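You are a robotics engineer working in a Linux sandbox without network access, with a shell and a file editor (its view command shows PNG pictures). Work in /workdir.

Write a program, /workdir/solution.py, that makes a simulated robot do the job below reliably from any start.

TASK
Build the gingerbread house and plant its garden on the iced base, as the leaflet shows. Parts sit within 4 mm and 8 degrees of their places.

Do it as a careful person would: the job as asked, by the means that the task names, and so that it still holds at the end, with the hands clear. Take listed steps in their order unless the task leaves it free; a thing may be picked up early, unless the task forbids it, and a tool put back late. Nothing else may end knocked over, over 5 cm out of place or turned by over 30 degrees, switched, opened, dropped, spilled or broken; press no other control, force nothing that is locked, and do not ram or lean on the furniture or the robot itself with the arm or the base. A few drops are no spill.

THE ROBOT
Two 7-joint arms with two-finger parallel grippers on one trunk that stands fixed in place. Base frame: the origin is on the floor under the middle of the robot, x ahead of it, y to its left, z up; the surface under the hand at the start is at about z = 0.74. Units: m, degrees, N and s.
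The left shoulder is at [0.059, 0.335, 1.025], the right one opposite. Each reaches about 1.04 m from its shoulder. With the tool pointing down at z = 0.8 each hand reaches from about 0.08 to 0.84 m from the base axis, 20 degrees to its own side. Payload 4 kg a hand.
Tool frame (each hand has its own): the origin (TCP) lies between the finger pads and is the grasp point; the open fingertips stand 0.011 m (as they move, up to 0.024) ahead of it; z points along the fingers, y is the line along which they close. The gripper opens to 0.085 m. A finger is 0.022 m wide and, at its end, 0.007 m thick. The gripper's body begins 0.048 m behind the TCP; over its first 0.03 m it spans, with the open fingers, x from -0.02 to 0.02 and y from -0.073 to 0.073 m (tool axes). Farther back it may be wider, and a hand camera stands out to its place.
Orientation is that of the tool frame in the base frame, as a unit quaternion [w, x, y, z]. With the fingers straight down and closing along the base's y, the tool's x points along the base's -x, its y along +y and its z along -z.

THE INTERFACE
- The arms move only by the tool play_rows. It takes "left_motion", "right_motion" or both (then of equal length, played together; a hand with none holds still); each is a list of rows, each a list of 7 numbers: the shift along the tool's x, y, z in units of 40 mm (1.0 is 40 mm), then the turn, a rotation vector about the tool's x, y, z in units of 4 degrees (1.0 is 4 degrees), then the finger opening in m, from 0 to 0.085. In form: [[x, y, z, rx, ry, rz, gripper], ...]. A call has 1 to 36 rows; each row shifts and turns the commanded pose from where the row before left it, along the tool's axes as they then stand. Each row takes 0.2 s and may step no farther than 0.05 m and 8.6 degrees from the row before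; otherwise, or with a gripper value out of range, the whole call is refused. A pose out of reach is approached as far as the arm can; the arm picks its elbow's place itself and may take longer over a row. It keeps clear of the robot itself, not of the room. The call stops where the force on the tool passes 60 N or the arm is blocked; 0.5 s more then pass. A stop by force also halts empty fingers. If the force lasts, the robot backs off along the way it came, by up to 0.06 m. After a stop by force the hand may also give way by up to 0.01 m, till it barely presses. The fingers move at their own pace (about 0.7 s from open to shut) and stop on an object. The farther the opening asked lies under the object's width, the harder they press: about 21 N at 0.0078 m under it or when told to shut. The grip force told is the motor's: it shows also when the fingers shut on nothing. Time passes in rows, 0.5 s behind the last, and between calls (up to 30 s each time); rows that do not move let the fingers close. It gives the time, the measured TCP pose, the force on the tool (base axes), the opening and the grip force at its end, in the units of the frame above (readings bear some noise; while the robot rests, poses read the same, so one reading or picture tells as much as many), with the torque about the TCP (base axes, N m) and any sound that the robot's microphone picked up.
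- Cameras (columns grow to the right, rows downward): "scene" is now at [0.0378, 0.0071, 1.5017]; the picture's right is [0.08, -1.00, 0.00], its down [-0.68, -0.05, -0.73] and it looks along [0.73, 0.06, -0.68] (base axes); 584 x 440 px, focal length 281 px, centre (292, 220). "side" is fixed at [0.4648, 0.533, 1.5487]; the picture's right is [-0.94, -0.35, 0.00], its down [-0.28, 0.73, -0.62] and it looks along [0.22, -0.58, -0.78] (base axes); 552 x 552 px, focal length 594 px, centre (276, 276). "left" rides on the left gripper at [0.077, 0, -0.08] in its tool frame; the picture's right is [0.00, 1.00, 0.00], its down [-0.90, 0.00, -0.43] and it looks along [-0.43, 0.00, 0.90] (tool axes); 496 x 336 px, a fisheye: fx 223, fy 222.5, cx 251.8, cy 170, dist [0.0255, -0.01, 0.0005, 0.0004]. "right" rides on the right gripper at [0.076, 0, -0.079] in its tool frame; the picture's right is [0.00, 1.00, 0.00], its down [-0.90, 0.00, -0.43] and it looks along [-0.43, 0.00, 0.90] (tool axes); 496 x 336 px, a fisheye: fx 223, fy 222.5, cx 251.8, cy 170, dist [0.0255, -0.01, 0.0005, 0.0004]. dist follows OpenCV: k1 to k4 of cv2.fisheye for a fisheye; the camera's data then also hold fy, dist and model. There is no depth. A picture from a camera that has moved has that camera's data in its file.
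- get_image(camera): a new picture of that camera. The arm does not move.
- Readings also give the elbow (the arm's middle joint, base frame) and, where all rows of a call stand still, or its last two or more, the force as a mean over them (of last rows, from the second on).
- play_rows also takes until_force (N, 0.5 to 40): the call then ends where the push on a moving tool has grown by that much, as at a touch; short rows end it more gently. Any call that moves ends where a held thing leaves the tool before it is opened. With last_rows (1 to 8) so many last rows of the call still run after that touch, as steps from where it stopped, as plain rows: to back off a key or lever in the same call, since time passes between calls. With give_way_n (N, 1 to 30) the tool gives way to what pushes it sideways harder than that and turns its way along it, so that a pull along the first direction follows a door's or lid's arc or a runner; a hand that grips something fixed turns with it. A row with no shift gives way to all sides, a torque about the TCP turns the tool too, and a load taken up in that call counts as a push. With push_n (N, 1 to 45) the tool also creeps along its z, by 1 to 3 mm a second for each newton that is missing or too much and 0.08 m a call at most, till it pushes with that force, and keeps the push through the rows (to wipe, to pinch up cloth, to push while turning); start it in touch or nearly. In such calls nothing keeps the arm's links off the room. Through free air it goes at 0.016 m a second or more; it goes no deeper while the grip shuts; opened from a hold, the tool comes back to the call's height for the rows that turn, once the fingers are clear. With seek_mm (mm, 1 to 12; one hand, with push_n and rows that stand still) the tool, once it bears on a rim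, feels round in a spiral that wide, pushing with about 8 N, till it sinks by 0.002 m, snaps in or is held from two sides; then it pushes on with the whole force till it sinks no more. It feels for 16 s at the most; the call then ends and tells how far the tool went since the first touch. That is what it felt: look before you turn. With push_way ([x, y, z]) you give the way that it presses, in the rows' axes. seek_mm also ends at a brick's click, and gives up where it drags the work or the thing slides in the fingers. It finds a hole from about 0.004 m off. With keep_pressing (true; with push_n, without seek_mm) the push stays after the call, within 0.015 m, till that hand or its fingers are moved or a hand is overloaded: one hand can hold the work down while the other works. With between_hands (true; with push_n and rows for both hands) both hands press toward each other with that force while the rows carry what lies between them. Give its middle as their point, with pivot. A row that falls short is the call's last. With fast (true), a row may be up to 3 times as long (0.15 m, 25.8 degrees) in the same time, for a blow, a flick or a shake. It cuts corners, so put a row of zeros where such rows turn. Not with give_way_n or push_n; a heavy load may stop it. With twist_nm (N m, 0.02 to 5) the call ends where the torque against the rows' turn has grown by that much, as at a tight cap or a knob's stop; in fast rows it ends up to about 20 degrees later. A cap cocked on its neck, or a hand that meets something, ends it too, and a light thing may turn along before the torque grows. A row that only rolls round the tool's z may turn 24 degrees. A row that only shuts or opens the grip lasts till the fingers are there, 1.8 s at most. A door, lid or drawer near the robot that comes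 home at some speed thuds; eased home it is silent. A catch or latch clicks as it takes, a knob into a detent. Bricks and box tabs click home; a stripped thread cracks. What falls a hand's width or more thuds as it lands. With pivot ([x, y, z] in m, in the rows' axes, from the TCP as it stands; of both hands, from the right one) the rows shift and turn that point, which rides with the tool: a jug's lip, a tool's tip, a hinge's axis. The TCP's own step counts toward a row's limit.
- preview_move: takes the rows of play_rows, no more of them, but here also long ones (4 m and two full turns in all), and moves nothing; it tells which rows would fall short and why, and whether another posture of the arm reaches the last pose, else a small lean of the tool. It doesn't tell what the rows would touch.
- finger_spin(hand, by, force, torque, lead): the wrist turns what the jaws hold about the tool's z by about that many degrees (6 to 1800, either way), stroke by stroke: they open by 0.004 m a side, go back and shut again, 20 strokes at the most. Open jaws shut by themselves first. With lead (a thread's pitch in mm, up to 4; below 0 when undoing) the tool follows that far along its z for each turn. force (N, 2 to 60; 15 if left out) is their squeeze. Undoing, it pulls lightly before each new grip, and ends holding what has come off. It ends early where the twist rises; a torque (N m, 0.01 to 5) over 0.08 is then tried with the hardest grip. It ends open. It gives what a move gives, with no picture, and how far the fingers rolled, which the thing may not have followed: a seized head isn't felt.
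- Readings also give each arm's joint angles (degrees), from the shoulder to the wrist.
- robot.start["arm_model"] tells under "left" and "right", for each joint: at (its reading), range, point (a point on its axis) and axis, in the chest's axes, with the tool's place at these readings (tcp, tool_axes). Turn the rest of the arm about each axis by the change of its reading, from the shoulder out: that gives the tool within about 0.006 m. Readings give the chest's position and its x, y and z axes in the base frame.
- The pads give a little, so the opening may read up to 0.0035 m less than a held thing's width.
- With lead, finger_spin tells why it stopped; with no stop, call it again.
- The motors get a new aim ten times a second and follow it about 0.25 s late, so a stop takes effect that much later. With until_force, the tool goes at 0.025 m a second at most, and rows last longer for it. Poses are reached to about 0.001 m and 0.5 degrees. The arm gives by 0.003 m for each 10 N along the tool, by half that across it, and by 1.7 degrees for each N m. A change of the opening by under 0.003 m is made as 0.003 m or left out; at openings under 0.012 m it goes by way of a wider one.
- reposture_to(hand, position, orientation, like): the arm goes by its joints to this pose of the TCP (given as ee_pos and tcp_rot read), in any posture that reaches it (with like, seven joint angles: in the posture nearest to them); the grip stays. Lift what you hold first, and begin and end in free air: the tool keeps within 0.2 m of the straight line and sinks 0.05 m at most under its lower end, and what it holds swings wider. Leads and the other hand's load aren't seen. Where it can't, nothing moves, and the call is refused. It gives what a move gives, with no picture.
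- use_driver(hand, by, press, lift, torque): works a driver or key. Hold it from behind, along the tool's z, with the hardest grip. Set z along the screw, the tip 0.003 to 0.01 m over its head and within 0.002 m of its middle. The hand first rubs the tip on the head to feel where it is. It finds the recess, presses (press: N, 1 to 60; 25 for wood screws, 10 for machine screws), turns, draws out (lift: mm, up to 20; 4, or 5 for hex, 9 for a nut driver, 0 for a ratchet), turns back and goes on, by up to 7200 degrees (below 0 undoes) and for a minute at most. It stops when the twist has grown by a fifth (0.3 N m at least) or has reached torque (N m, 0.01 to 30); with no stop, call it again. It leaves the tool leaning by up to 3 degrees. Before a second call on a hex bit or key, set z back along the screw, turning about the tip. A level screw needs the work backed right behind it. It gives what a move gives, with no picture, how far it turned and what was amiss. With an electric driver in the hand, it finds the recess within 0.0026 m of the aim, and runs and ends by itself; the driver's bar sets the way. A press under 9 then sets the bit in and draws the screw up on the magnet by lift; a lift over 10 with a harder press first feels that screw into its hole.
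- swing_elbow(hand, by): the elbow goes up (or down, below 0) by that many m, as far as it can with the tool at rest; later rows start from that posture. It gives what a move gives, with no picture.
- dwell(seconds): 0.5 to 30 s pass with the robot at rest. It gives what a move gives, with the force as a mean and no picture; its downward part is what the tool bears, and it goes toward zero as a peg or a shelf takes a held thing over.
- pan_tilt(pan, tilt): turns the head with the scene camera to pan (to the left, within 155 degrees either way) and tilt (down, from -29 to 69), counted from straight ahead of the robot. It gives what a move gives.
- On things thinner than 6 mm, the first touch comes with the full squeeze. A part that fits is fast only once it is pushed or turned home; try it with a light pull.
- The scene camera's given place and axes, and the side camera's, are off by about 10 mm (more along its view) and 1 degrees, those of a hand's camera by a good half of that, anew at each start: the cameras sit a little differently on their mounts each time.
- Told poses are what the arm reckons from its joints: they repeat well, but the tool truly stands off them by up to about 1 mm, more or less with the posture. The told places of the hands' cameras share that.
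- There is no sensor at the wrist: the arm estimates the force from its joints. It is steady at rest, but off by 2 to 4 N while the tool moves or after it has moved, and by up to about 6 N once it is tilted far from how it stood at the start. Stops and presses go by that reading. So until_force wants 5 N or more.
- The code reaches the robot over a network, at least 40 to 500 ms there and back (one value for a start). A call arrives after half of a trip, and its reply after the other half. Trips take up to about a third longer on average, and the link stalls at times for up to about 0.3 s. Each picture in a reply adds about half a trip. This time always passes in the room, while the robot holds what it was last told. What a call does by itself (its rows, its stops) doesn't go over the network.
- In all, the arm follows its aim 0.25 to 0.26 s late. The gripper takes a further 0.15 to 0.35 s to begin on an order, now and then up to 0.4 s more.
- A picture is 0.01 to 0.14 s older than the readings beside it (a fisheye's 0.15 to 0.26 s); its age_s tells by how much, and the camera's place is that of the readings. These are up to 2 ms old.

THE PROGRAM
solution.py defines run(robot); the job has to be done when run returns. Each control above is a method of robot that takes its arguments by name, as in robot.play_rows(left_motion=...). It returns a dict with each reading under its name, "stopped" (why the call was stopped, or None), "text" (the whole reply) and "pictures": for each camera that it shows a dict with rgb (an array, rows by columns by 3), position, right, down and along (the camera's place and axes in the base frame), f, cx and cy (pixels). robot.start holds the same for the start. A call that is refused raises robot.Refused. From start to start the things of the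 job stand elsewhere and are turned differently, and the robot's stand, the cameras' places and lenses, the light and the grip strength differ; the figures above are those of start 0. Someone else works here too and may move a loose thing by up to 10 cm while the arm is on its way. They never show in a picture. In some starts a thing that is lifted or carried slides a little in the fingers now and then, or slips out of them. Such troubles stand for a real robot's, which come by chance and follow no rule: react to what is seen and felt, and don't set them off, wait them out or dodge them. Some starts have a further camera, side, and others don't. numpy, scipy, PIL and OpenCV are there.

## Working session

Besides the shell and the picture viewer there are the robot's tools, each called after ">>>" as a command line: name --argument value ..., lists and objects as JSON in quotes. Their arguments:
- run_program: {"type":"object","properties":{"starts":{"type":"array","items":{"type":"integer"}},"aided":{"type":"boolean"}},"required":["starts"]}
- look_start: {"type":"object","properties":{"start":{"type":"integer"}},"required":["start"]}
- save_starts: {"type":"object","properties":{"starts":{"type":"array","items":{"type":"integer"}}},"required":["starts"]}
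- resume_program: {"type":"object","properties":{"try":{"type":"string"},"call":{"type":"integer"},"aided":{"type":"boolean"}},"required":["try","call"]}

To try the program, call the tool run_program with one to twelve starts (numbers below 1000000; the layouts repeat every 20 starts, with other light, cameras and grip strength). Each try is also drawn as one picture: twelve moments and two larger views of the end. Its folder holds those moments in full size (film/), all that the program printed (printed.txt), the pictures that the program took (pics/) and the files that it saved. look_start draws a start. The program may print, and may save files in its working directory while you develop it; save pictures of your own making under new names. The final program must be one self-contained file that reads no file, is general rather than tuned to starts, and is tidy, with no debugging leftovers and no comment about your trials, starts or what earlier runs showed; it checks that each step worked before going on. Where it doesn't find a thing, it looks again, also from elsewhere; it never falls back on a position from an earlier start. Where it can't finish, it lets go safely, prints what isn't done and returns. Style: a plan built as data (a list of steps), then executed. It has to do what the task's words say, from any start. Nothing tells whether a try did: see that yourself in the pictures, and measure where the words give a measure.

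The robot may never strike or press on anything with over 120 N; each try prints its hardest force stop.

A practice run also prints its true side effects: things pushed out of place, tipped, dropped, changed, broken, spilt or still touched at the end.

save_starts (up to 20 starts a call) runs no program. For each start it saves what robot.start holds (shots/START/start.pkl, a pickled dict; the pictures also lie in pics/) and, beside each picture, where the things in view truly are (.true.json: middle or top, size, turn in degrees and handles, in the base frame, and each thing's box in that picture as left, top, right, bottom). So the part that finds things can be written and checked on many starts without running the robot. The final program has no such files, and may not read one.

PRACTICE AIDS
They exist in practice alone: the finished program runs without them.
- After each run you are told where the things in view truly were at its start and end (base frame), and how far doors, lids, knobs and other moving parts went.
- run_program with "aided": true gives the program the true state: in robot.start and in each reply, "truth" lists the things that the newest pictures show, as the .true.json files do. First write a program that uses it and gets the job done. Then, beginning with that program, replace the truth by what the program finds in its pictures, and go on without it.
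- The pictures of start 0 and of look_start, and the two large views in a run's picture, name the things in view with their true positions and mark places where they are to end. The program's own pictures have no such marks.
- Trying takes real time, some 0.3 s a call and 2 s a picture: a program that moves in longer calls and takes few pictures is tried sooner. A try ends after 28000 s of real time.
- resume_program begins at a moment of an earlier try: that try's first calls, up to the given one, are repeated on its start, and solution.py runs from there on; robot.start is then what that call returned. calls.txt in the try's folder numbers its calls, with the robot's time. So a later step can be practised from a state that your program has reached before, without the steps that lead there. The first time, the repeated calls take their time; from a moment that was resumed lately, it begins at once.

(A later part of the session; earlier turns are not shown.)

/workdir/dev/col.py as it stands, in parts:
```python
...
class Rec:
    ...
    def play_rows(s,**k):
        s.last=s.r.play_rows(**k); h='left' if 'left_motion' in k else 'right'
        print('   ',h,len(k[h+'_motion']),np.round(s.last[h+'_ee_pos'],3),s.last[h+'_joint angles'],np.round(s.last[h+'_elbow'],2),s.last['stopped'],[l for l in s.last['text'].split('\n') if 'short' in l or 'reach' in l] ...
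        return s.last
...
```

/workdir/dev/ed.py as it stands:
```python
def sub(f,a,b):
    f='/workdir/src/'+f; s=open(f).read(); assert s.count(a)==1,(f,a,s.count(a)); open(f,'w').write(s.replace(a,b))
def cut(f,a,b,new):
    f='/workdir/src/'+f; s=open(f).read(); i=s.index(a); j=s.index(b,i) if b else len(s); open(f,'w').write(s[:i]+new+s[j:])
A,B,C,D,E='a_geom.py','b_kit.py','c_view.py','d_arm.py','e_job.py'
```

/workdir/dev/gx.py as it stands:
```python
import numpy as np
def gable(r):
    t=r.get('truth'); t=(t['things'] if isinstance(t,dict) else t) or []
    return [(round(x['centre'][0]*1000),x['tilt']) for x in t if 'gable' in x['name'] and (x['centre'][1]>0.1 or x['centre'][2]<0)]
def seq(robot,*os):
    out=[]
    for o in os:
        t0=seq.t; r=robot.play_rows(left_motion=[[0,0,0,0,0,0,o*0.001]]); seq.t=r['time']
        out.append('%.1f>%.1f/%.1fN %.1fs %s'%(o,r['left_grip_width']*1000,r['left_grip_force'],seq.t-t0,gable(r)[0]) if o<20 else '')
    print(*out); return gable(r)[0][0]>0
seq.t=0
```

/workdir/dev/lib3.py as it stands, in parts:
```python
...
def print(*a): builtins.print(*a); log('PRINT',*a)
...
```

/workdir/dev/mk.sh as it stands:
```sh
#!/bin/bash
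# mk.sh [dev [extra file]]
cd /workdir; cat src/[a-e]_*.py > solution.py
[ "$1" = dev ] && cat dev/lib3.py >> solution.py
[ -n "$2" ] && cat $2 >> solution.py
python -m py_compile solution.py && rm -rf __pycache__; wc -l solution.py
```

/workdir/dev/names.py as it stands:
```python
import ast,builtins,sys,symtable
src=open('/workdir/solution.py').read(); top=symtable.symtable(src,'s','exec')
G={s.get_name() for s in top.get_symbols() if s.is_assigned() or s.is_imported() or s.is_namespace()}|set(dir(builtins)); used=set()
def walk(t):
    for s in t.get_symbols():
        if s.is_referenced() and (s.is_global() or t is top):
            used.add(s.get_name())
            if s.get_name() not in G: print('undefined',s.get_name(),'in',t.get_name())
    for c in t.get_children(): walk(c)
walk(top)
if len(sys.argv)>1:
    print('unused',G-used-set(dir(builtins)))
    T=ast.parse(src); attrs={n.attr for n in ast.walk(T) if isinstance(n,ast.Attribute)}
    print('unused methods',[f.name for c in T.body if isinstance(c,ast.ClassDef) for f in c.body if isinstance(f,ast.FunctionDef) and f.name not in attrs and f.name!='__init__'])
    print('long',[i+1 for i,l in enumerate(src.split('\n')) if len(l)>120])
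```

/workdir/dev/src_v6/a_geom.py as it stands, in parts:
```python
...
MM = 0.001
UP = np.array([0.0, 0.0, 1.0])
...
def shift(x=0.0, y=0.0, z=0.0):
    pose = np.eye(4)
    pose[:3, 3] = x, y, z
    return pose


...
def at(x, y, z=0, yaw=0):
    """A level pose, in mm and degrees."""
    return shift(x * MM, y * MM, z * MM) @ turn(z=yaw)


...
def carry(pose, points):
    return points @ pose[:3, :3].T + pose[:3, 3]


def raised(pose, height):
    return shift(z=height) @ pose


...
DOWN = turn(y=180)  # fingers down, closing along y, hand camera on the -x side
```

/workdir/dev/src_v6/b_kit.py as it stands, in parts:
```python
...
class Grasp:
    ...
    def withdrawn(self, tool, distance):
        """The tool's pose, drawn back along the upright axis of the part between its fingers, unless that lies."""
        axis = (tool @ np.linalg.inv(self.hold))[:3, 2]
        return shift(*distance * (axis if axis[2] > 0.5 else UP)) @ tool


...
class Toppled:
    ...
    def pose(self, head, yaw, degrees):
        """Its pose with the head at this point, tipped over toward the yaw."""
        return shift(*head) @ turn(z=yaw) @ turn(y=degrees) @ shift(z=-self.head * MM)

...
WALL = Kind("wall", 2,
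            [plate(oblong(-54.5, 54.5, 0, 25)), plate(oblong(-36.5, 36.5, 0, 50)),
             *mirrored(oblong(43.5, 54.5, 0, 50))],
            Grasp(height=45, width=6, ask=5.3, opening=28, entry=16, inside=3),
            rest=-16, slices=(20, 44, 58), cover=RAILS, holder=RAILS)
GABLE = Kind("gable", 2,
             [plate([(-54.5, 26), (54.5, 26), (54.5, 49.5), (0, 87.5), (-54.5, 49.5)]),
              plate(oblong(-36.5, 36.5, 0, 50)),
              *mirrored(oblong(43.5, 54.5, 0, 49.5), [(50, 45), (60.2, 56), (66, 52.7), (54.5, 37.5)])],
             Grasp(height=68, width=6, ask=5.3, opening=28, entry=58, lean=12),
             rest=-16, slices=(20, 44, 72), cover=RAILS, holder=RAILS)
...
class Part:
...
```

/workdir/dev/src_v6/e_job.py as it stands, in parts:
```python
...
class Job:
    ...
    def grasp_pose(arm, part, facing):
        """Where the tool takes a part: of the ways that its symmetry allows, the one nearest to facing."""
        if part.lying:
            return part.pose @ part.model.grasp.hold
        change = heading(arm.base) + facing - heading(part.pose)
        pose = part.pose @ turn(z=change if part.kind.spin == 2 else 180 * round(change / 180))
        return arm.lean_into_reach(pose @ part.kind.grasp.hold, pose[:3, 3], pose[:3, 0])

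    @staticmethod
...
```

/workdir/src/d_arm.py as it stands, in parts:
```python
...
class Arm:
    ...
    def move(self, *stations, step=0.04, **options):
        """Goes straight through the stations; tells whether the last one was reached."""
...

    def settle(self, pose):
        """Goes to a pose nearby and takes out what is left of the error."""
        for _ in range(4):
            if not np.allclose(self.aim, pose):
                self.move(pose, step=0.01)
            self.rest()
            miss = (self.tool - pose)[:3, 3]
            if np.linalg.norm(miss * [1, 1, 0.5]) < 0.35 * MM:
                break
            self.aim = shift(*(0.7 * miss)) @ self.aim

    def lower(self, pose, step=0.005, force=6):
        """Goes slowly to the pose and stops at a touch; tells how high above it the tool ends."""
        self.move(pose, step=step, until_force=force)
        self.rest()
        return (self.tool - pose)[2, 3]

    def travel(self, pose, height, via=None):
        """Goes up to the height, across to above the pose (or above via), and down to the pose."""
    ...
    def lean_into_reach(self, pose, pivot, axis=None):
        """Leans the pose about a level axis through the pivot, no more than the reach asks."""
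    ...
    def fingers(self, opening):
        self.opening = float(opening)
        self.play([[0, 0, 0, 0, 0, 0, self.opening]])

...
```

```bash
cd /workdir; cat runs/059*/grips.txt | awk '{print $1,$2,$4,$5}' | sort | uniq -c; cat runs/059*/grips.txt | awk '{print NF-5}' | sort -n | uniq -c | tr '\n' ';'; grep -h -E "BROKEN|False|/[1-3][0-9]\." runs/059*/grips.txt | cut -c1-200; head -8 runs/059_start921/grips.txt | cut -c1-200
```

```text
      1 gable left False BROKEN
     33 gable left True whole
     42 gable right True whole
      1 wall left True BROKEN
     41 wall left True whole
      1 wall right True BROKEN
     39 wall right True whole
      1 2;     41 3;     31 4;     33 5;     16 6;     19 7;      1 8;     12 9;      3 10;      1 12;gable left -1.25 False BROKEN 7.3>8.1/0.1 7.3>6.9/0.2 6.2>6.0/1.9 5.3>5.7/0.0 5.3>5.1/0.1
wall left -1.64 True BROKEN 7.3>8.1/0.0 7.3>8.1/0.0 7.3>8.4/0.1 7.3>6.9/0.2 6.2>6.0/1.5 5.3>6.0/32.5
wall right -2.14 True BROKEN 7.3>7.9/0.0 7.2>7.7/0.0 7.0>7.7/0.0 7.0>7.2/0.1 6.5>6.0/0.7 5.3>5.5/31.5
gable left 1.85 True whole 7.3>7.2/0.0 6.5>6.9/0.1 6.2>6.0/0.3 5.3>6.0/5.8
gable left -2.15 True whole 7.3>8.1/0.4 7.3>7.2/0.3 6.5>6.9/0.6 6.2>6.3/1.8
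gable left 1.25 True whole 7.3>6.9/0.1 6.2>6.0/1.3 5.3>6.0/0.4 5.3>6.0/0.1 5.3>6.0/5.3
gable left -1.95 True whole 7.3>8.1/0.3 7.3>6.3/0.3 5.6>6.0/3.6
gable left 0.85 True whole 7.3>8.1/0.0 7.3>8.1/0.0 7.3>8.4/0.1 7.3>6.3/0.0 5.6>6.0/4.4
gable left -1.25 False BROKEN 7.3>8.1/0.1 7.3>6.9/0.2 6.2>6.0/1.9 5.3>5.7/0.0 5.3>5.1/0.1
gable right 1.65 True whole 7.3>6.9/0.1 6.2>6.0/0.7 5.3>6.0/0.0 5.3>6.0/0.1 5.3>6.0/0.1 5.3>6.0/0.1 5.3>6.0/5.6
gable right -1.55 True whole 7.3>8.1/0.1 7.3>8.1/0.2 7.3>8.1/0.1 7.3>6.3/1.1 5.6>6.0/3.3
```

```bash
cd /workdir && cp dev/src_v6/d_arm.py src/d_arm.py; cat > dev/gy3.py <<'E'

np.set_printoptions(precision=1,suppress=True,floatmode='fixed')
_read=Arm.read
def read(s,r): s.last=r; _read(s,r)
Arm.read=read
SEQ=[]; _r=Arm.rest
def rest(s): _r(s); SEQ.append((s.tool-s.goal)[:3,3]/MM)
Arm.rest=rest
def run(robot):
    arm=Arm(robot,'left'); arm.opening=0.028
    part=Part(GABLE,at(793.3,234.3,748,90)); tool=Job.grasp_pose(arm,part,90); arm.goal=tool
    print((arm.tool-tool)[:3,3]/MM, arm.last['left_joint angles'])
    for k in range(5):
        SEQ.clear(); arm.settle(tool); print('settle',*SEQ)
        arm.move(GABLE.grasp.withdrawn(tool,0.02),step=0.01); arm.lower(tool)
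    for off in (-1.2,-0.8,-0.4,0,0.4,0.8,1.2,1.6,2.0):
        arm.goal=tool; arm.settle(shift(off*MM)@tool); arm.fingers(0.014); arm.rest(); f0=np.array(arm.last['left_ft_force']); t0=np.array(arm.last['left_wrist_torque']); out=[]
        o=SEQ[-1]
        for pre in (0,11,12.4):
            if pre: arm.fingers(pre*MM)
            arm.fingers(0.0066); arm.rest(); out.append('%.1f/%.1f dF %.1f dT %.3f'%(arm.width/MM,arm.squeeze,(np.array(arm.last['left_ft_force'])-f0)[0],(np.array(arm.last['left_wrist_torque'])-t0)[1]))
        print(o,*out,sep=' | '); arm.fingers(0.028)
E
dev/mk.sh "" dev/gy3.py
```

```text
1367 solution.py
```

>>> resume_program --try "054_start154" --call 264 --aided true

```text
start 154: the program crashed; ended at 342 s after 0 calls; force stops 0; side effects: none; picture: runs/060_start154/film.png
truly, at the start (base frame, m): gingerbread wall middle [0.723, 0.235, 0.773], turned -90.0 degrees; gingerbread gable middle [0.793, 0.235, 0.792], turned -90.0 degrees; gingerbread roof middle [0.648, 0.235, 0.759], turned 0.0 degrees; gingerbread wall middle [0.723, -0.255, 0.773], turned -90.0 degrees; gingerbread gable middle [0.793, -0.255, 0.792], turned -90.0 degrees; gingerbread roof middle [0.648, -0.255, 0.759], turned 0.0 degrees; peppermint stick middle [0.799, -0.01, 0.764], turned 0.0 degrees; sugar tree middle [0.568, 0.155, 0.78], turned -90.0 degrees; sugar tree middle [0.568, 0.251, 0.78], turned -90.0 degrees; sugar tree middle [0.568, -0.25, 0.78], turned -90.0 degrees; orange lollipop middle [0.568, 0.203, 0.78], turned -90.0 degrees; orange lollipop middle [0.568, -0.31, 0.78], turned -90.0 degrees; red toadstool middle [0.568, 0.299, 0.771], turned -90.0 degrees; red toadstool middle [0.568, -0.19, 0.771], turned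 -90.0 degrees; iced base middle [0.653, -0.01, 0.759], turned -90.0 degrees; green work board middle [0.683, -0.01, 0.752], turned -90.0 degrees
truly, at the end (base frame, m): gingerbread wall middle [0.653, 0.03, 0.789], turned 180.0 degrees; gingerbread gable middle [0.793, 0.235, 0.792], turned -90.0 degrees; gingerbread roof middle [0.648, 0.235, 0.759], turned 0.0 degrees; gingerbread wall middle [0.653, -0.05, 0.789], turned -1.0 degrees; gingerbread gable middle [0.693, -0.011, 0.808], turned -90.0 degrees; gingerbread roof middle [0.648, -0.255, 0.759], turned 0.0 degrees; peppermint stick middle [0.799, -0.01, 0.764], turned 0.0 degrees; sugar tree middle [0.568, 0.155, 0.78], turned -90.0 degrees; sugar tree middle [0.568, 0.251, 0.78], turned -90.0 degrees; sugar tree middle [0.568, -0.25, 0.78], turned -90.0 degrees; orange lollipop middle [0.568, 0.203, 0.78], turned -90.0 degrees; orange lollipop middle [0.568, -0.31, 0.78], turned -90.0 degrees; red toadstool middle [0.568, 0.299, 0.771], turned -90.0 degrees; red toadstool middle [0.568, -0.19, 0.771], turned -90.0 degrees; green work board middle [0.683, -0.01, 0.752], turned -90.0 degrees; iced base middle [0.653, -0.01, 0.759], turned -90.0 degrees
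Traceback (most recent call last):
  File "solution.py", line 1356, in run
    part=Part(GABLE,at(793.3,234.3,748,90)); tool=Job.grasp_pose(arm,part,90); arm.goal=tool
                                                  ~~~~~~~~~~~~~~^^^^^^^^^^^^^
  File "solution.py", line 1055, in grasp_pose
    change = heading(arm.base) + facing - heading(part.pose)
             ~~~~~~~^^^^^^^^^^
  File "solution.py", line 82, in heading
    return math.degrees(math.atan2(pose[1, 0], pose[0, 0]))
                                   ~~~~^^^^^^
TypeError: 'NoneType' object is not subscriptable
```

```bash
cd /workdir && sed -i 's/arm.opening=0.028$/arm.opening=0.028; arm.base=at(653,-10,764)/' dev/gy3.py && dev/mk.sh "" dev/gy3.py
```

```text
1367 solution.py
```

>>> resume_program --try "054_start154" --call 264 --aided true

```text
start 154: the program ran to its end; ended at 526 s after 174 calls; force stops 0; side effects: none; picture: runs/061_start154/film.png
truly, at the start (base frame, m): gingerbread wall middle [0.723, 0.235, 0.773], turned -90.0 degrees; gingerbread gable middle [0.793, 0.235, 0.792], turned -90.0 degrees; gingerbread roof middle [0.648, 0.235, 0.759], turned 0.0 degrees; gingerbread wall middle [0.723, -0.255, 0.773], turned -90.0 degrees; gingerbread gable middle [0.793, -0.255, 0.792], turned -90.0 degrees; gingerbread roof middle [0.648, -0.255, 0.759], turned 0.0 degrees; peppermint stick middle [0.799, -0.01, 0.764], turned 0.0 degrees; sugar tree middle [0.568, 0.155, 0.78], turned -90.0 degrees; sugar tree middle [0.568, 0.251, 0.78], turned -90.0 degrees; sugar tree middle [0.568, -0.25, 0.78], turned -90.0 degrees; orange lollipop middle [0.568, 0.203, 0.78], turned -90.0 degrees; orange lollipop middle [0.568, -0.31, 0.78], turned -90.0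 degrees; red toadstool middle [0.568, 0.299, 0.771], turned -90.0 degrees; red toadstool middle [0.568, -0.19, 0.771], turned -90.0 degrees; iced base middle [0.653, -0.01, 0.759], turned -90.0 degrees; green work board middle [0.683, -0.01, 0.752], turned -90.0 degrees
truly, at the end (base frame, m): gingerbread wall middle [0.653, 0.03, 0.789], turned 180.0 degrees; gingerbread gable middle [0.793, 0.235, 0.792], turned -90.0 degrees; gingerbread roof middle [0.648, 0.235, 0.759], turned 0.0 degrees; gingerbread wall middle [0.653, -0.05, 0.789], turned -1.0 degrees; gingerbread gable middle [0.693, -0.011, 0.808], turned -90.0 degrees; gingerbread roof middle [0.648, -0.255, 0.759], turned 0.0 degrees; peppermint stick middle [0.799, -0.01, 0.764], turned 0.0 degrees; sugar tree middle [0.568, 0.155, 0.78], turned -90.0 degrees; sugar tree middle [0.568, 0.251, 0.78], turned -90.0 degrees; sugar tree middle [0.568, -0.25, 0.78], turned -90.0 degrees; orange lollipop middle [0.568, 0.203, 0.78], turned -90.0 degrees; orange lollipop middle [0.568, -0.31, 0.78], turned -90.0 degrees; red toadstool middle [0.568, 0.299, 0.771], turned -90.0 degrees; red toadstool middle [0.568, -0.19, 0.771], turned -90.0 degrees; green work board middle [0.683, -0.01, 0.752], turned -90.0 degrees; iced base middle [0.653, -0.01, 0.759], turned -90.0 degrees
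[-0.1  0.1 -0.1] [0.3, 71.6, -10.5, 26.6, -2.0, 77.6, 87.6]
settle [-0.0  0.0  0.0]
settle [0.1 0.0 0.2]
settle [ 0.3 -0.3  0.0] [ 0.3 -0.3 -0.1] [ 0.3 -0.3 -0.1] [-0.8 -0.4 -0.2]
settle [-0.1  0.4  0.2] [-0.1  0.4  0.3] [-0.1  0.4  0.3] [ 0.1 -0.5 -0.2]
settle [ 0.2 -0.1 -0.1]
[-1.1 -0.8  0.1] | 6.0/0.8 dF 0.2 dT -0.030 | 6.4/0.2 dF 0.0 dT -0.020 | 6.9/0.2 dF 0.0 dT -0.010
[-0.1  0.0 -0.1] | 6.0/0.1 dF -0.2 dT -0.030 | 6.0/0.1 dF -0.1 dT -0.020 | 6.4/0.1 dF 0.0 dT -0.010
[-0.1  0.0 -0.1] | 6.9/0.1 dF 0.1 dT -0.010 | 6.0/0.6 dF 0.4 dT 0.010 | 6.0/0.1 dF 0.2 dT 0.000
[-0.0 -0.1  0.0] | 6.4/0.0 dF -0.2 dT -0.020 | 7.1/0.1 dF -0.1 dT -0.020 | 6.4/0.4 dF 0.1 dT 0.000
[ 1.0  0.3 -0.1] | 6.9/0.1 dF 0.0 dT 0.010 | 6.9/0.0 dF 0.0 dT 0.010 | 6.0/0.2 dF -0.1 dT -0.010
[ 1.0  0.3 -0.1] | 6.0/0.0 dF 0.2 dT 0.030 | 6.4/0.1 dF 0.1 dT 0.020 | 6.9/0.1 dF 0.0 dT 0.010
[1.7 0.0 0.0] | 7.6/0.1 dF 0.0 dT 0.000 | 6.9/0.0 dF -0.1 dT -0.010 | 6.0/0.7 dF -0.2 dT 0.010
[1.6 0.0 0.1] | 6.0/0.1 dF 0.1 dT 0.010 | 6.0/0.0 dF 0.1 dT 0.020 | 6.4/0.0 dF 0.1 dT 0.020
[ 1.7 -0.2 -0.1] | 7.1/0.0 dF 0.0 dT -0.010 | 6.4/0.1 dF -0.2 dT -0.030 | 7.1/0.0 dF 0.1 dT 0.020
```

```bash
cd /workdir && cat > dev/gy4.py <<'E'

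np.set_printoptions(precision=1,suppress=True,floatmode='fixed',linewidth=200)
def run(robot):
    arm=Arm(robot,'left'); arm.opening=0.028; arm.base=at(653,-10,764)
    part=Part(GABLE,at(793.3,234.3,748,90)); tool=Job.grasp_pose(arm,part,90)
    for name,back in (('direct',0),('lift',0.004)):
        out=[]
        for off in [*np.arange(0,2.01,0.25),*np.arange(1.75,-1.01,-0.25)]:
            goal=shift(off*MM)@tool
            arm.move(*([GABLE.grasp.withdrawn(goal,back)] if back else []),goal,step=0.01); arm.rest(); out.append((arm.tool-goal)[:3,3]/MM)
        print(name); print(np.array(out).T)
    goal=tool; out=[]
    for i in range(8):
        arm.move(GABLE.grasp.withdrawn(goal,0.004+0.002*(i//2)),goal,step=0.01); arm.rest(); out.append((arm.tool-goal)[:3,3]/MM)
    print('same'); print(np.array(out).T)
E
dev/mk.sh "" dev/gy4.py
```

```text
1360 solution.py
```

>>> resume_program --try "054_start154" --call 264

```text
start 154: the program ran to its end; ended at 440 s after 100 calls; force stops 0; side effects: none; picture: runs/062_start154/film.png
truly, at the start (base frame, m): gingerbread wall middle [0.723, 0.235, 0.773], turned -90.0 degrees; gingerbread gable middle [0.793, 0.235, 0.792], turned -90.0 degrees; gingerbread roof middle [0.648, 0.235, 0.759], turned 0.0 degrees; gingerbread wall middle [0.723, -0.255, 0.773], turned -90.0 degrees; gingerbread gable middle [0.793, -0.255, 0.792], turned -90.0 degrees; gingerbread roof middle [0.648, -0.255, 0.759], turned 0.0 degrees; peppermint stick middle [0.799, -0.01, 0.764], turned 0.0 degrees; sugar tree middle [0.568, 0.155, 0.78], turned -90.0 degrees; sugar tree middle [0.568, 0.251, 0.78], turned -90.0 degrees; sugar tree middle [0.568, -0.25, 0.78], turned -90.0 degrees; orange lollipop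 middle [0.568, 0.203, 0.78], turned -90.0 degrees; orange lollipop middle [0.568, -0.31, 0.78], turned -90.0 degrees; red toadstool middle [0.568, 0.299, 0.771], turned -90.0 degrees; red toadstool middle [0.568, -0.19, 0.771], turned -90.0 degrees; iced base middle [0.653, -0.01, 0.759], turned -90.0 degrees; green work board middle [0.683, -0.01, 0.752], turned -90.0 degrees
truly, at the end (base frame, m): gingerbread wall middle [0.653, 0.03, 0.789], turned 180.0 degrees; gingerbread gable middle [0.793, 0.235, 0.792], turned -90.0 degrees; gingerbread roof middle [0.648, 0.235, 0.759], turned 0.0 degrees; gingerbread wall middle [0.653, -0.05, 0.789], turned -1.0 degrees; gingerbread gable middle [0.693, -0.011, 0.808], turned -90.0 degrees; gingerbread roof middle [0.648, -0.255, 0.759], turned 0.0 degrees; peppermint stick middle [0.799, -0.01, 0.764], turned 0.0 degrees; sugar tree middle [0.568, 0.155, 0.78], turned -90.0 degrees; sugar tree middle [0.568, 0.251, 0.78], turned -90.0 degrees; sugar tree middle [0.568, -0.25, 0.78], turned -90.0 degrees; orange lollipop middle [0.568, 0.203, 0.78], turned -90.0 degrees; orange lollipop middle [0.568, -0.31, 0.78], turned -90.0 degrees; red toadstool middle [0.568, 0.299, 0.771], turned -90.0 degrees; red toadstool middle [0.568, -0.19, 0.771], turned -90.0 degrees; green work board middle [0.683, -0.01, 0.752], turned -90.0 degrees; iced base middle [0.653, -0.01, 0.759], turned -90.0 degrees
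direct
[[-0.0 -0.4 -0.6  0.0 -0.2 -0.5 -0.7 -1.0 -0.3 -0.1 -0.6 -0.4 -0.1  0.1  0.4 -0.8 -0.3 -0.1  0.2  0.4  0.7]
 [ 0.0  0.0  0.1  0.0  0.0  0.0  0.0  0.0  0.0  0.0  0.1  0.1  0.1  0.1  0.1  0.0  0.0  0.0  0.0  0.0  0.0]
 [ 0.0 -0.1 -0.1  0.0  0.0  0.0  0.0  0.0  0.0 -0.1  0.0  0.0  0.0  0.0  0.0 -0.3  0.0  0.1  0.1  0.1  0.0]]
lift
[[ 0.6  0.3 -0.0 -0.2  0.3 -0.1 -0.2 -0.6 -0.1 -0.1  0.2 -0.1  0.1  0.0  0.4  0.0  0.1  0.1  0.4  0.5  0.4]
 [ 0.2  0.0  0.2  0.1  0.0 -0.1 -0.2  0.0  0.2  0.1  0.0 -0.1 -0.4 -0.2 -0.4  0.0  0.1  0.0 -0.3 -0.4 -0.2]
 [ 0.2  0.4  0.1 -0.1  0.1  0.4  0.2  0.1  0.4  0.3  0.3  0.2  0.5  0.0  0.5 -0.1  0.2 -0.2  0.0  0.0  0.1]]
same
[[ 0.8  0.7  0.5  0.7  0.6  0.5  0.6  0.4]
 [-0.1 -0.2 -0.1 -0.1 -0.2 -0.3 -0.4 -0.5]
 [ 0.6  0.1  0.3  0.2  0.1  0.1  0.5  0.3]]
```

```bash
cd /workdir && cat > dev/gy4.py <<'E'

np.set_printoptions(precision=2,suppress=True,floatmode='fixed',linewidth=200)
def s0(self,pose):
    for k in range(4):
        if not np.allclose(self.aim, pose): self.move(pose, step=0.01)
        self.rest(); miss = (self.tool - pose)[:3, 3]
        if np.linalg.norm(miss * [1, 1, 0.5]) < 0.35 * MM: break
        self.aim = shift(*(0.7 * miss)) @ self.aim
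    return k+1
def s2(self,pose):
    self.move(pose, step=0.01)
    for k in range(8):
        self.rest(); miss = (self.tool - pose)[:3, 3]
        if np.linalg.norm(miss * [1, 1, 0.4]) < (0.3+0.03*k) * MM: break
        self.aim = shift(*(0.5 * miss*(k>0))) @ self.aim
        self.move(raised(pose,3*MM), pose)
    return k+1
def run(robot):
    rng=np.random.default_rng(1)
    arm=Arm(robot,'left'); arm.opening=0.028; arm.base=at(653,-10,764)
    P=[('gable',Job.grasp_pose(arm,Part(GABLE,at(793.3,234.3,748,90)),90)),('wall',Job.grasp_pose(arm,Part(WALL,at(723,235,748,90)),90)),('tree',at(713,120,830,-90)@DOWN)]
    for name,tool in P:
        if name!='gable': arm.move(raised(arm.aim,0.055)); arm.travel(tool,0.92)
        R={s0:[],s2:[]}
        for i in range(9):
            for s in R:
                goal=shift(*rng.normal(0,0.3,3)*MM)@tool
                arm.move(raised(tool,0.01),tool,step=0.005); n=s(arm,goal); R[s].append([n,np.linalg.norm((arm.tool-goal)[:2,3])/MM])
        for s in R: A=np.array(R[s]); print(name,s.__name__,A[:,0].astype(int),A[:,1])
E
dev/mk.sh "" dev/gy4.py
```

```text
1374 solution.py
```

>>> resume_program --try "054_start154" --call 264

```text
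start 154: the program ran to its end; ended at 778 s after 408 calls; force stops 0; side effects: none; picture: runs/063_start154/film.png
truly, at the start (base frame, m): gingerbread wall middle [0.723, 0.235, 0.773], turned -90.0 degrees; gingerbread gable middle [0.793, 0.235, 0.792], turned -90.0 degrees; gingerbread roof middle [0.648, 0.235, 0.759], turned 0.0 degrees; gingerbread wall middle [0.723, -0.255, 0.773], turned -90.0 degrees; gingerbread gable middle [0.793, -0.255, 0.792], turned -90.0 degrees; gingerbread roof middle [0.648, -0.255, 0.759], turned 0.0 degrees; peppermint stick middle [0.799, -0.01, 0.764], turned 0.0 degrees; sugar tree middle [0.568, 0.155, 0.78], turned -90.0 degrees; sugar tree middle [0.568, 0.251, 0.78], turned -90.0 degrees; sugar tree middle [0.568, -0.25, 0.78], turned -90.0 degrees; orange lollipop middle [0.568, 0.203, 0.78], turned -90.0 degrees; orange lollipop middle [0.568, -0.31, 0.78], turned -90.0 degrees; red toadstool middle [0.568, 0.299, 0.771], turned -90.0 degrees; red toadstool middle [0.568, -0.19, 0.771], turned -90.0 degrees; iced base middle [0.653, -0.01, 0.759], turned -90.0 degrees; green work board middle [0.683, -0.01, 0.752], turned -90.0 degrees
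truly, at the end (base frame, m): gingerbread wall middle [0.653, 0.03, 0.789], turned 180.0 degrees; gingerbread gable middle [0.793, 0.235, 0.792], turned -90.0 degrees; gingerbread roof middle [0.648, 0.235, 0.759], turned 0.0 degrees; gingerbread wall middle [0.653, -0.05, 0.789], turned -1.0 degrees; gingerbread gable middle [0.693, -0.011, 0.808], turned -90.0 degrees; gingerbread roof middle [0.648, -0.255, 0.759], turned 0.0 degrees; peppermint stick middle [0.799, -0.01, 0.764], turned 0.0 degrees; sugar tree middle [0.568, 0.155, 0.78], turned -90.0 degrees; sugar tree middle [0.568, 0.251, 0.78], turned -90.0 degrees; sugar tree middle [0.568, -0.25, 0.78], turned -90.0 degrees; orange lollipop middle [0.568, 0.203, 0.78], turned -90.0 degrees; orange lollipop middle [0.568, -0.31, 0.78], turned -90.0 degrees; red toadstool middle [0.568, 0.299, 0.771], turned -90.0 degrees; red toadstool middle [0.568, -0.19, 0.771], turned -90.0 degrees; green work board middle [0.683, -0.01, 0.752], turned -90.0 degrees; iced base middle [0.653, -0.01, 0.759], turned -90.0 degrees
gable s0 [4 1 4 1 4 4 4 4 4] [0.92 0.21 0.30 0.19 0.27 0.20 0.63 0.54 0.67]
gable s2 [2 2 6 3 3 3 2 2 1] [0.25 0.10 0.09 0.31 0.17 0.28 0.27 0.31 0.20]
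wall s0 [4 4 2 4 4 4 1 4 4] [0.23 0.52 0.24 0.42 0.33 0.50 0.28 0.04 0.76]
wall s2 [2 1 3 7 3 7 7 1 3] [0.12 0.07 0.32 0.10 0.35 0.39 0.43 0.10 0.25]
tree s0 [4 1 1 1 1 1 4 4 4] [0.74 0.22 0.26 0.22 0.20 0.24 0.20 0.67 0.65]
tree s2 [5 4 3 6 3 5 2 3 4] [0.17 0.18 0.22 0.43 0.34 0.26 0.24 0.22 0.20]
```

```bash
cd /workdir && python3 - <<'E'
exec(open('dev/ed.py').read())
cut(D,'    def settle(self, pose):','    def lower(','''    def settle(self, pose):
        """Goes to a pose nearby and takes out what is left of the error.

        The arm does not follow very small steps, so each correction is made by way of a short hop.
        """
        if not np.allclose(self.aim, pose):
            self.move(pose, step=0.01)
        for attempt in range(10):
            self.rest()
            miss = (self.tool - pose)[:3, 3]
            if np.linalg.norm(miss * [1, 1, 0.4]) < (0.3 + 0.03 * attempt) * MM:
                break
            if attempt:
                self.aim = shift(*0.5 * miss) @ self.aim
            self.move(raised(pose, 3 * MM), pose)

''')
sub(E,'''        return arm.lean_into_reach(pose @ part.kind.grasp.hold, pose[:3, 3], pose[:3, 0])
''','''        pivot = carry(pose, 5 * MM * UP * part.kind.grasp.thin)  # a plate tips about the middle of its rails
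        return arm.lean_into_reach(pose @ part.kind.grasp.hold, pivot, pose[:3, 0])
''')
E
python3 dev/names.py x; dev/mk.sh dev
```

```text
unused {'side', 'run'}
unused methods []
long [1366, 1373]
1424 solution.py
```

>>> run_program --starts '[154,155,156,157,158,159]'

```text
start 154: the program ran to its end; ended at 408 s after 330 calls; force stops 0; side effects: house gable1 broken; picture: runs/064_start154/film.png
truly, at the start (base frame, m): gingerbread wall middle [0.723, 0.235, 0.773], turned -90.0 degrees; gingerbread gable middle [0.793, 0.235, 0.792], turned -90.0 degrees; gingerbread roof middle [0.648, 0.235, 0.759], turned 0.0 degrees; gingerbread wall middle [0.723, -0.255, 0.773], turned -90.0 degrees; gingerbread gable middle [0.793, -0.255, 0.792], turned -90.0 degrees; gingerbread roof middle [0.648, -0.255, 0.759], turned 0.0 degrees; peppermint stick middle [0.799, -0.01, 0.764], turned 0.0 degrees; sugar tree middle [0.568, 0.155, 0.78], turned -90.0 degrees; sugar tree middle [0.568, 0.251, 0.78], turned -90.0 degrees; sugar tree middle [0.568, -0.25, 0.78], turned -90.0 degrees; orange lollipop middle [0.568, 0.203, 0.78], turned -90.0 degrees; orange lollipop middle [0.568, -0.31, 0.78], turned -90.0 degrees; red toadstool middle [0.568, 0.299, 0.771], turned -90.0 degrees; red toadstool middle [0.568, -0.19, 0.771], turned -90.0 degrees; iced base middle [0.653, -0.01, 0.759], turned -90.0 degrees; green work board middle [0.683, -0.01, 0.752], turned -90.0 degrees
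truly, at the end (base frame, m): gingerbread wall middle [0.653, 0.03, 0.789], turned 180.0 degrees; gingerbread gable middle [0.793, 0.235, 0.792], turned -90.0 degrees; gingerbread roof middle [0.648, 0.235, 0.759], turned 0.0 degrees; gingerbread wall middle [0.652, -0.05, 0.789], turned 0.0 degrees; gingerbread gable middle [-14.306, -8.094, -59.956], turned -90.0 degrees; gingerbread roof middle [0.648, -0.255, 0.759], turned 0.0 degrees; peppermint stick middle [0.799, -0.01, 0.764], turned 0.0 degrees; sugar tree middle [0.568, 0.155, 0.78], turned -90.0 degrees; sugar tree middle [0.568, 0.251, 0.78], turned -90.0 degrees; sugar tree middle [0.568, -0.25, 0.78], turned -90.0 degrees; orange lollipop middle [0.568, 0.203, 0.78], turned -90.0 degrees; orange lollipop middle [0.568, -0.31, 0.78], turned -90.0 degrees; red toadstool middle [0.568, 0.299, 0.771], turned -90.0 degrees; red toadstool middle [0.568, -0.19, 0.771], turned -90.0 degrees
Stopped at 'back gable': no gable is to be found within the right arm's reach. Not done: back gable; front gable; left roof; right roof; peppermint stick on the ridge; first tree; second tree; third tree; right lollipop; left lollipop; left toadstool; right toadstool; check the whole; take the hands away.

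start 155: the program ran to its end; ended at 1306 s after 890 calls; force stops 0; side effects: none; picture: runs/064_start155/film.png
truly, at the start (base frame, m): gingerbread wall middle [0.723, 0.235, 0.773], turned -90.0 degrees; gingerbread gable middle [0.793, 0.235, 0.792], turned -90.0 degrees; gingerbread roof middle [0.648, 0.235, 0.759], turned 0.0 degrees; gingerbread wall middle [0.723, -0.255, 0.773], turned -90.0 degrees; gingerbread gable middle [0.793, -0.255, 0.792], turned -90.0 degrees; gingerbread roof middle [0.648, -0.255, 0.759], turned 0.0 degrees; peppermint stick middle [0.799, -0.01, 0.764], turned 0.0 degrees; sugar tree middle [0.568, 0.155, 0.78], turned -90.0 degrees; sugar tree middle [0.568, 0.251, 0.78], turned -90.0 degrees; sugar tree middle [0.568, -0.25, 0.78], turned -90.0 degrees; orange lollipop middle [0.568, 0.203, 0.78], turned -90.0 degrees; orange lollipop middle [0.568, -0.31, 0.78], turned -90.0 degrees; red toadstool middle [0.568, 0.299, 0.771], turned -90.0 degrees; red toadstool middle [0.568, -0.19, 0.771], turned -90.0 degrees; iced base middle [0.653, -0.01, 0.759], turned -90.0 degrees; green work board middle [0.683, -0.01, 0.752], turned -90.0 degrees
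truly, at the end (base frame, m): gingerbread wall middle [0.653, 0.03, 0.789], turned -180.0 degrees; gingerbread gable middle [0.613, -0.01, 0.808], turned -90.0 degrees; gingerbread roof middle [0.653, 0.025, 0.842], turned 90.0 degrees; gingerbread wall middle [0.653, -0.05, 0.789], turned 0.0 degrees; gingerbread gable middle [0.693, -0.01, 0.808], turned -90.0 degrees; gingerbread roof middle [0.654, -0.045, 0.842], turned -90.0 degrees; peppermint stick middle [0.653, -0.01, 0.858], turned -90.0 degrees; sugar tree middle [0.653, -0.107, 0.78], turned -90.0 degrees; sugar tree middle [0.713, 0.086, 0.78], turned -90.0 degrees; sugar tree middle [0.713, -0.107, 0.78], turned -90.0 degrees; orange lollipop middle [0.575, 0.019, 0.78], turned -180.0 degrees; orange lollipop middle [0.574, -0.04, 0.78], turned 0.0 degrees; red toadstool middle [0.633, 0.086, 0.771], turned -90.0 degrees; red toadstool middle [0.583, -0.101, 0.771], turned -90.0 degrees
The house is built and the garden planted.

start 156: the program ran to its end; ended at 1450 s after 899 calls; force stops 0; side effects: none; picture: runs/064_start156/film.png
truly, at the start (base frame, m): gingerbread wall middle [0.723, 0.235, 0.773], turned -90.0 degrees; gingerbread gable middle [0.793, 0.235, 0.792], turned -90.0 degrees; gingerbread roof middle [0.648, 0.235, 0.759], turned 0.0 degrees; gingerbread wall middle [0.723, -0.255, 0.773], turned -90.0 degrees; gingerbread gable middle [0.793, -0.255, 0.792], turned -90.0 degrees; gingerbread roof middle [0.648, -0.255, 0.759], turned 0.0 degrees; peppermint stick middle [0.799, -0.01, 0.764], turned 0.0 degrees; sugar tree middle [0.568, 0.155, 0.78], turned -90.0 degrees; sugar tree middle [0.568, 0.251, 0.78], turned -90.0 degrees;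 sugar tree middle [0.568, -0.25, 0.78], turned -90.0 degrees; orange lollipop middle [0.568, 0.203, 0.78], turned -90.0 degrees; orange lollipop middle [0.568, -0.31, 0.78], turned -90.0 degrees; red toadstool middle [0.568, 0.299, 0.771], turned -90.0 degrees; red toadstool middle [0.568, -0.19, 0.771], turned -90.0 degrees; iced base middle [0.653, -0.01, 0.759], turned -90.0 degrees; green work board middle [0.683, -0.01, 0.752], turned -90.0 degrees
truly, at the end (base frame, m): gingerbread wall middle [0.653, 0.03, 0.789], turned 180.0 degrees; gingerbread gable middle [0.613, -0.01, 0.808], turned -90.0 degrees; gingerbread roof middle [0.652, 0.025, 0.842], turned 89.0 degrees; gingerbread wall middle [0.653, -0.051, 0.789], turned 0.0 degrees; gingerbread gable middle [0.693, -0.011, 0.808], turned -90.0 degrees; gingerbread roof middle [0.652, -0.045, 0.842], turned -91.0 degrees; peppermint stick middle [0.652, -0.01, 0.859], turned -91.0 degrees; sugar tree middle [0.653, -0.108, 0.78], turned -90.0 degrees; sugar tree middle [0.713, 0.087, 0.78], turned -90.0 degrees; sugar tree middle [0.713, -0.107, 0.78], turned -90.0 degrees; orange lollipop middle [0.575, 0.02, 0.78], turned -180.0 degrees; orange lollipop middle [0.574, -0.04, 0.78], turned 0.0 degrees; red toadstool middle [0.633, 0.087, 0.771], turned -90.0 degrees; red toadstool middle [0.583, -0.1, 0.771], turned -90.0 degrees
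The house is built and the garden planted.

start 157: the program ran to its end; ended at 1203 s after 858 calls; force stops 0; side effects: none; picture: runs/064_start157/film.png
truly, at the start (base frame, m): gingerbread wall middle [0.723, 0.235, 0.773], turned -90.0 degrees; gingerbread gable middle [0.793, 0.235, 0.792], turned -90.0 degrees; gingerbread roof middle [0.648, 0.235, 0.759], turned 0.0 degrees; gingerbread wall middle [0.723, -0.255, 0.773], turned -90.0 degrees; gingerbread gable middle [0.793, -0.255, 0.792], turned -90.0 degrees; gingerbread roof middle [0.648, -0.255, 0.759], turned 0.0 degrees; peppermint stick middle [0.799, -0.01, 0.764], turned 0.0 degrees; sugar tree middle [0.568, 0.155, 0.78], turned -90.0 degrees; sugar tree middle [0.568, 0.251, 0.78], turned -90.0 degrees; sugar tree middle [0.568, -0.25, 0.78], turned -90.0 degrees; orange lollipop middle [0.568, 0.203, 0.78], turned -90.0 degrees; orange lollipop middle [0.568, -0.31, 0.78], turned -90.0 degrees; red toadstool middle [0.568, 0.299, 0.771], turned -90.0 degrees; red toadstool middle [0.568, -0.19, 0.771], turned -90.0 degrees; iced base middle [0.653, -0.01, 0.759], turned -90.0 degrees; green work board middle [0.683, -0.01, 0.752], turned -90.0 degrees
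truly, at the end (base frame, m): gingerbread wall middle [0.653, 0.03, 0.789], turned -180.0 degrees; gingerbread gable middle [0.614, -0.01, 0.808], turned -90.0 degrees; gingerbread roof middle [0.653, 0.025, 0.842], turned 90.0 degrees; gingerbread wall middle [0.653, -0.05, 0.789], turned 0.0 degrees; gingerbread gable middle [0.693, -0.01, 0.808], turned -90.0 degrees; gingerbread roof middle [0.653, -0.045, 0.842], turned -90.0 degrees; peppermint stick middle [0.653, -0.01, 0.858], turned -90.0 degrees; sugar tree middle [0.653, -0.107, 0.78], turned -90.0 degrees; sugar tree middle [0.713, 0.087, 0.78], turned -90.0 degrees; sugar tree middle [0.714, -0.107, 0.78], turned -90.0 degrees; orange lollipop middle [0.576, 0.019, 0.78], turned -180.0 degrees; orange lollipop middle [0.575, -0.04, 0.78], turned 0.0 degrees; red toadstool middle [0.633, 0.087, 0.771], turned -90.0 degrees; red toadstool middle [0.583, -0.1, 0.771], turned -90.0 degrees
The house is built and the garden planted.

start 158: the program ran to its end; ended at 1288 s after 882 calls; force stops 0; side effects: none; picture: runs/064_start158/film.png
truly, at the start (base frame, m): gingerbread wall middle [0.723, 0.235, 0.773], turned -90.0 degrees; gingerbread gable middle [0.793, 0.235, 0.792], turned -90.0 degrees; gingerbread roof middle [0.648, 0.235, 0.759], turned 0.0 degrees; gingerbread wall middle [0.723, -0.255, 0.773], turned -90.0 degrees; gingerbread gable middle [0.793, -0.255, 0.792], turned -90.0 degrees; gingerbread roof middle [0.648, -0.255, 0.759], turned 0.0 degrees; peppermint stick middle [0.799, -0.01, 0.764], turned 0.0 degrees; sugar tree middle [0.568, 0.155, 0.78], turned -90.0 degrees; sugar tree middle [0.568, 0.251, 0.78], turned -90.0 degrees; sugar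 tree middle [0.568, -0.25, 0.78], turned -90.0 degrees; orange lollipop middle [0.568, 0.203, 0.78], turned -90.0 degrees; orange lollipop middle [0.568, -0.31, 0.78], turned -90.0 degrees; red toadstool middle [0.568, 0.299, 0.771], turned -90.0 degrees; red toadstool middle [0.568, -0.19, 0.771], turned -90.0 degrees; iced base middle [0.653, -0.01, 0.759], turned -90.0 degrees; green work board middle [0.683, -0.01, 0.752], turned -90.0 degrees
truly, at the end (base frame, m): gingerbread wall middle [0.653, 0.03, 0.789], turned -180.0 degrees; gingerbread gable middle [0.613, -0.01, 0.808], turned -90.0 degrees; gingerbread roof middle [0.652, 0.025, 0.842], turned 90.0 degrees; gingerbread wall middle [0.653, -0.05, 0.789], turned 0.0 degrees; gingerbread gable middle [0.693, -0.01, 0.808], turned -90.0 degrees; gingerbread roof middle [0.652, -0.045, 0.842], turned -90.0 degrees; peppermint stick middle [0.653, -0.01, 0.858], turned -90.0 degrees; sugar tree middle [0.652, -0.108, 0.78], turned -90.0 degrees; sugar tree middle [0.713, 0.086, 0.78], turned -90.0 degrees; sugar tree middle [0.713, -0.107, 0.78], turned -90.0 degrees; orange lollipop middle [0.574, 0.02, 0.78], turned 173.0 degrees; orange lollipop middle [0.575, -0.04, 0.78], turned 5.0 degrees; red toadstool middle [0.632, 0.086, 0.771], turned -90.0 degrees; red toadstool middle [0.583, -0.1, 0.771], turned -97.0 degrees
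The lollipop slipped out of the fingers; looking for it.
The house is built and the garden planted.

start 159: the program ran to its end; ended at 1266 s after 821 calls; force stops 0; side effects: none; picture: runs/064_start159/film.png
truly, at the start (base frame, m): gingerbread wall middle [0.723, 0.235, 0.773], turned -90.0 degrees; gingerbread gable middle [0.793, 0.235, 0.792], turned -90.0 degrees; gingerbread roof middle [0.648, 0.235, 0.759], turned 0.0 degrees; gingerbread wall middle [0.723, -0.255, 0.773], turned -90.0 degrees; gingerbread gable middle [0.793, -0.255, 0.792], turned -90.0 degrees; gingerbread roof middle [0.648, -0.255, 0.759], turned 0.0 degrees; peppermint stick middle [0.799, -0.01, 0.764], turned 0.0 degrees; sugar tree middle [0.568, 0.155, 0.78], turned -90.0 degrees; sugar tree middle [0.568, 0.251, 0.78], turned -90.0 degrees; sugar tree middle [0.568, -0.25, 0.78], turned -90.0 degrees; orange lollipop middle [0.568, 0.203, 0.78], turned -90.0 degrees; orange lollipop middle [0.568, -0.31, 0.78], turned -90.0 degrees; red toadstool middle [0.568, 0.299, 0.771], turned -90.0 degrees; red toadstool middle [0.568, -0.19, 0.771], turned -90.0 degrees; iced base middle [0.653, -0.01, 0.759], turned -90.0 degrees; green work board middle [0.683, -0.01, 0.752], turned -90.0 degrees
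truly, at the end (base frame, m): gingerbread wall middle [0.654, 0.03, 0.789], turned 180.0 degrees; gingerbread gable middle [0.614, -0.01, 0.808], turned -90.0 degrees; gingerbread roof middle [0.653, 0.025, 0.842], turned 90.0 degrees; gingerbread wall middle [0.653, -0.05, 0.789], turned 0.0 degrees; gingerbread gable middle [0.694, -0.01, 0.808], turned -90.0 degrees; gingerbread roof middle [0.653, -0.045, 0.842], turned -90.0 degrees; peppermint stick middle [0.652, -0.01, 0.858], turned -90.0 degrees; sugar tree middle [0.653, -0.108, 0.78], turned -82.0 degrees; sugar tree middle [0.713, 0.087, 0.78], turned -90.0 degrees; sugar tree middle [0.713, -0.107, 0.78], turned -90.0 degrees; orange lollipop middle [0.575, 0.019, 0.78], turned -180.0 degrees; orange lollipop middle [0.575, -0.04, 0.78], turned 0.0 degrees; red toadstool middle [0.633, 0.086, 0.771], turned -90.0 degrees; red toadstool middle [0.583, -0.1, 0.771], turned -82.0 degrees
The house is built and the garden planted.
```

```bash
cd /workdir; grep mount runs/064_start154/log.txt; sed -n '/== left wall/,/Traceback/p' runs/064_start154/log.txt | cut -c1-150 | head -28; N=$(grep -B4 "grip.*False" runs/064_start154/log.txt | grep lower | sed 's/.*#\([0-9]*\).*/\1/'); sed -n "$N,+24p" runs/064_start154/calls.txt | awk '{printf "%s %.1f %s; ",$1,$2-t,substr($4,1,4); t=$2}'; echo; for s in 14 114 134 914; do ls -d runs/*_start$s 2>/dev/null; done
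```

```text
   mount [ 0.5  1.0 -1.7 -0.3 -0.3 -0.5] base [-0.23, 0.13, -0.28, 0.0, 0.0, -0.02] [0.06, -0.08]
   mount [-1.8 -0.6  5.4 -0.0  0.0 -0.2] base [-0.08, -0.22, -0.34, 0.0, 0.0, 0.06] [0.03, -0.05]
== left wall #100 t=0
    parts wall [31, 32] [(723.3, 234.4, 748.4, 90.0)] shares [0.96, 0.96, 0.39, 0.23, 0.11, 0.07]
    lower #120 [-0.1 -0.1 -0.1] False sq 0.0
    fit reach_round wall [33] [ 0.2 -0.2 -0.0  0.1  0.0 -0.0] 0.78/200 
    fit reach_round wall [31, 32, 33] [ 0.1 -0.2 -0.3 -0.1 -0.1  0.0] 0.84/503 
    grip #129 True w 6.0 sq 2.5
    end_shift 34 0.5 
    lower #140 [-0.2  0.1  0.9] False sq 2.9
    fit measure_placed wall [35, 36] [-0.3 -0.7 -1.2 -1.0  0.1 -0.2] 0.97/223 
== right wall #150 t=0
    parts wall [37, 38] [(723.7, -255.7, 747.8, 89.9)] shares [0.82, 0.81, 0.2, 0.1, 0.07, 0.07]
    lower #167 [ 0.2  0.5 -0.1] False sq 0.1
    fit reach_round wall [39] [-0.1  0.4  0.0  0.3 -0.0 -0.1] 0.73/169 
    fit reach_round wall [37, 38, 39] [ 0.2  0.3  0.4 -0.0  0.1  0.1] 0.75/408 
    grip #178 True w 6.0 sq 3.6
    end_shift 40 0.3 
    lower #185 [-0.1  0.1  0.4] False sq 3.7
    fit measure_placed wall [41, 42] [-0.3  0.3  0.3  1.2  0.1  0.1] 0.83/212 
== back gable #195 t=0
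    parts gable [43, 44] [(793.7, -255.1, 748.5, 90.1)] shares [0.83, 0.82, 0.35, 0.21, 0.18, 0.11]
    lower #205 [-0.1 -0.4 -0.8] False sq 0.1
    fit reach_round gable [45] [ 0.0  0.1 -0.4 -0.1  0.0 -0.0] 0.91/148 
    fit reach_round gable [43, 44, 45] [ 0.2  0.1 -0.1 -0.1  0.3 -0.0] 0.85/351 
    grip #261 False w 5.3 sq 0.0
    parts gable [46, 47] [] shares [0.31, 0.3, 0.21, 0.17, 0.08, 0.08]
    parts gable [48, 49, 50, 51] [] shares [0.23, 0.23, 0.23, 0.18, 0.07, 0.04]
    parts gable [52, 53, 54, 55, 56] [] shares [0.24, 0.2, 0.08, 0.02, 0.02]
    parts gable [57, 58, 59, 60] [] shares [0.28, 0.25, 0.15, 0.1, 0.05]
205 266.6 dwel; 206 1.1 dwel; 207 0.0 get_; 208 0.9 play; 209 1.1 dwel; 210 1.0 play; 211 1.0 dwel; 212 1.0 play; 213 1.1 dwel; 214 0.9 play; 215 1.1 dwel; 216 1.0 play; 217 1.0 dwel; 218 1.0 play; 219 1.1 dwel; 220 1.1 play; 221 1.6 play; 222 1.1 dwel; 223 1.1 play; 224 1.2 play; 225 1.1 dwel; 226 1.1 play; 227 1.2 play; 228 1.0 dwel; 229 1.0 play; 
runs/013_start14
runs/018_start14
runs/023_start14
runs/028_start114
runs/035_start134
runs/050_start914
runs/051_start914
```

```bash
cd /workdir && sed -e 's/left/right/g' -e "s/\[1\]>0.1/[1]<-0.1/" dev/gx.py > dev/gxr.py; cat dev/gxr.py > solution.py; cat >> solution.py <<'E'
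def run(robot):
    print(robot.start['right_ee_pos'],robot.start['right_tcp_rot'],robot.start['right_grip_width'],gable(robot.start))
    seq(robot,10)
    r=robot.play_rows(right_motion=[[0,0,0,0,0,0,0.0053]]); print(gable(r)); print([l for l in r['text'].splitlines() if 'left' not in l and 'chest' not in l])
    r=robot.dwell(seconds=0.5); print(r['right_grip_width'],r['right_grip_force'])
    seq(robot,12.4,5.3); seq(robot,16.4,5.3); seq(robot,10.4,5.3)
E
```

```text
(no output)
```

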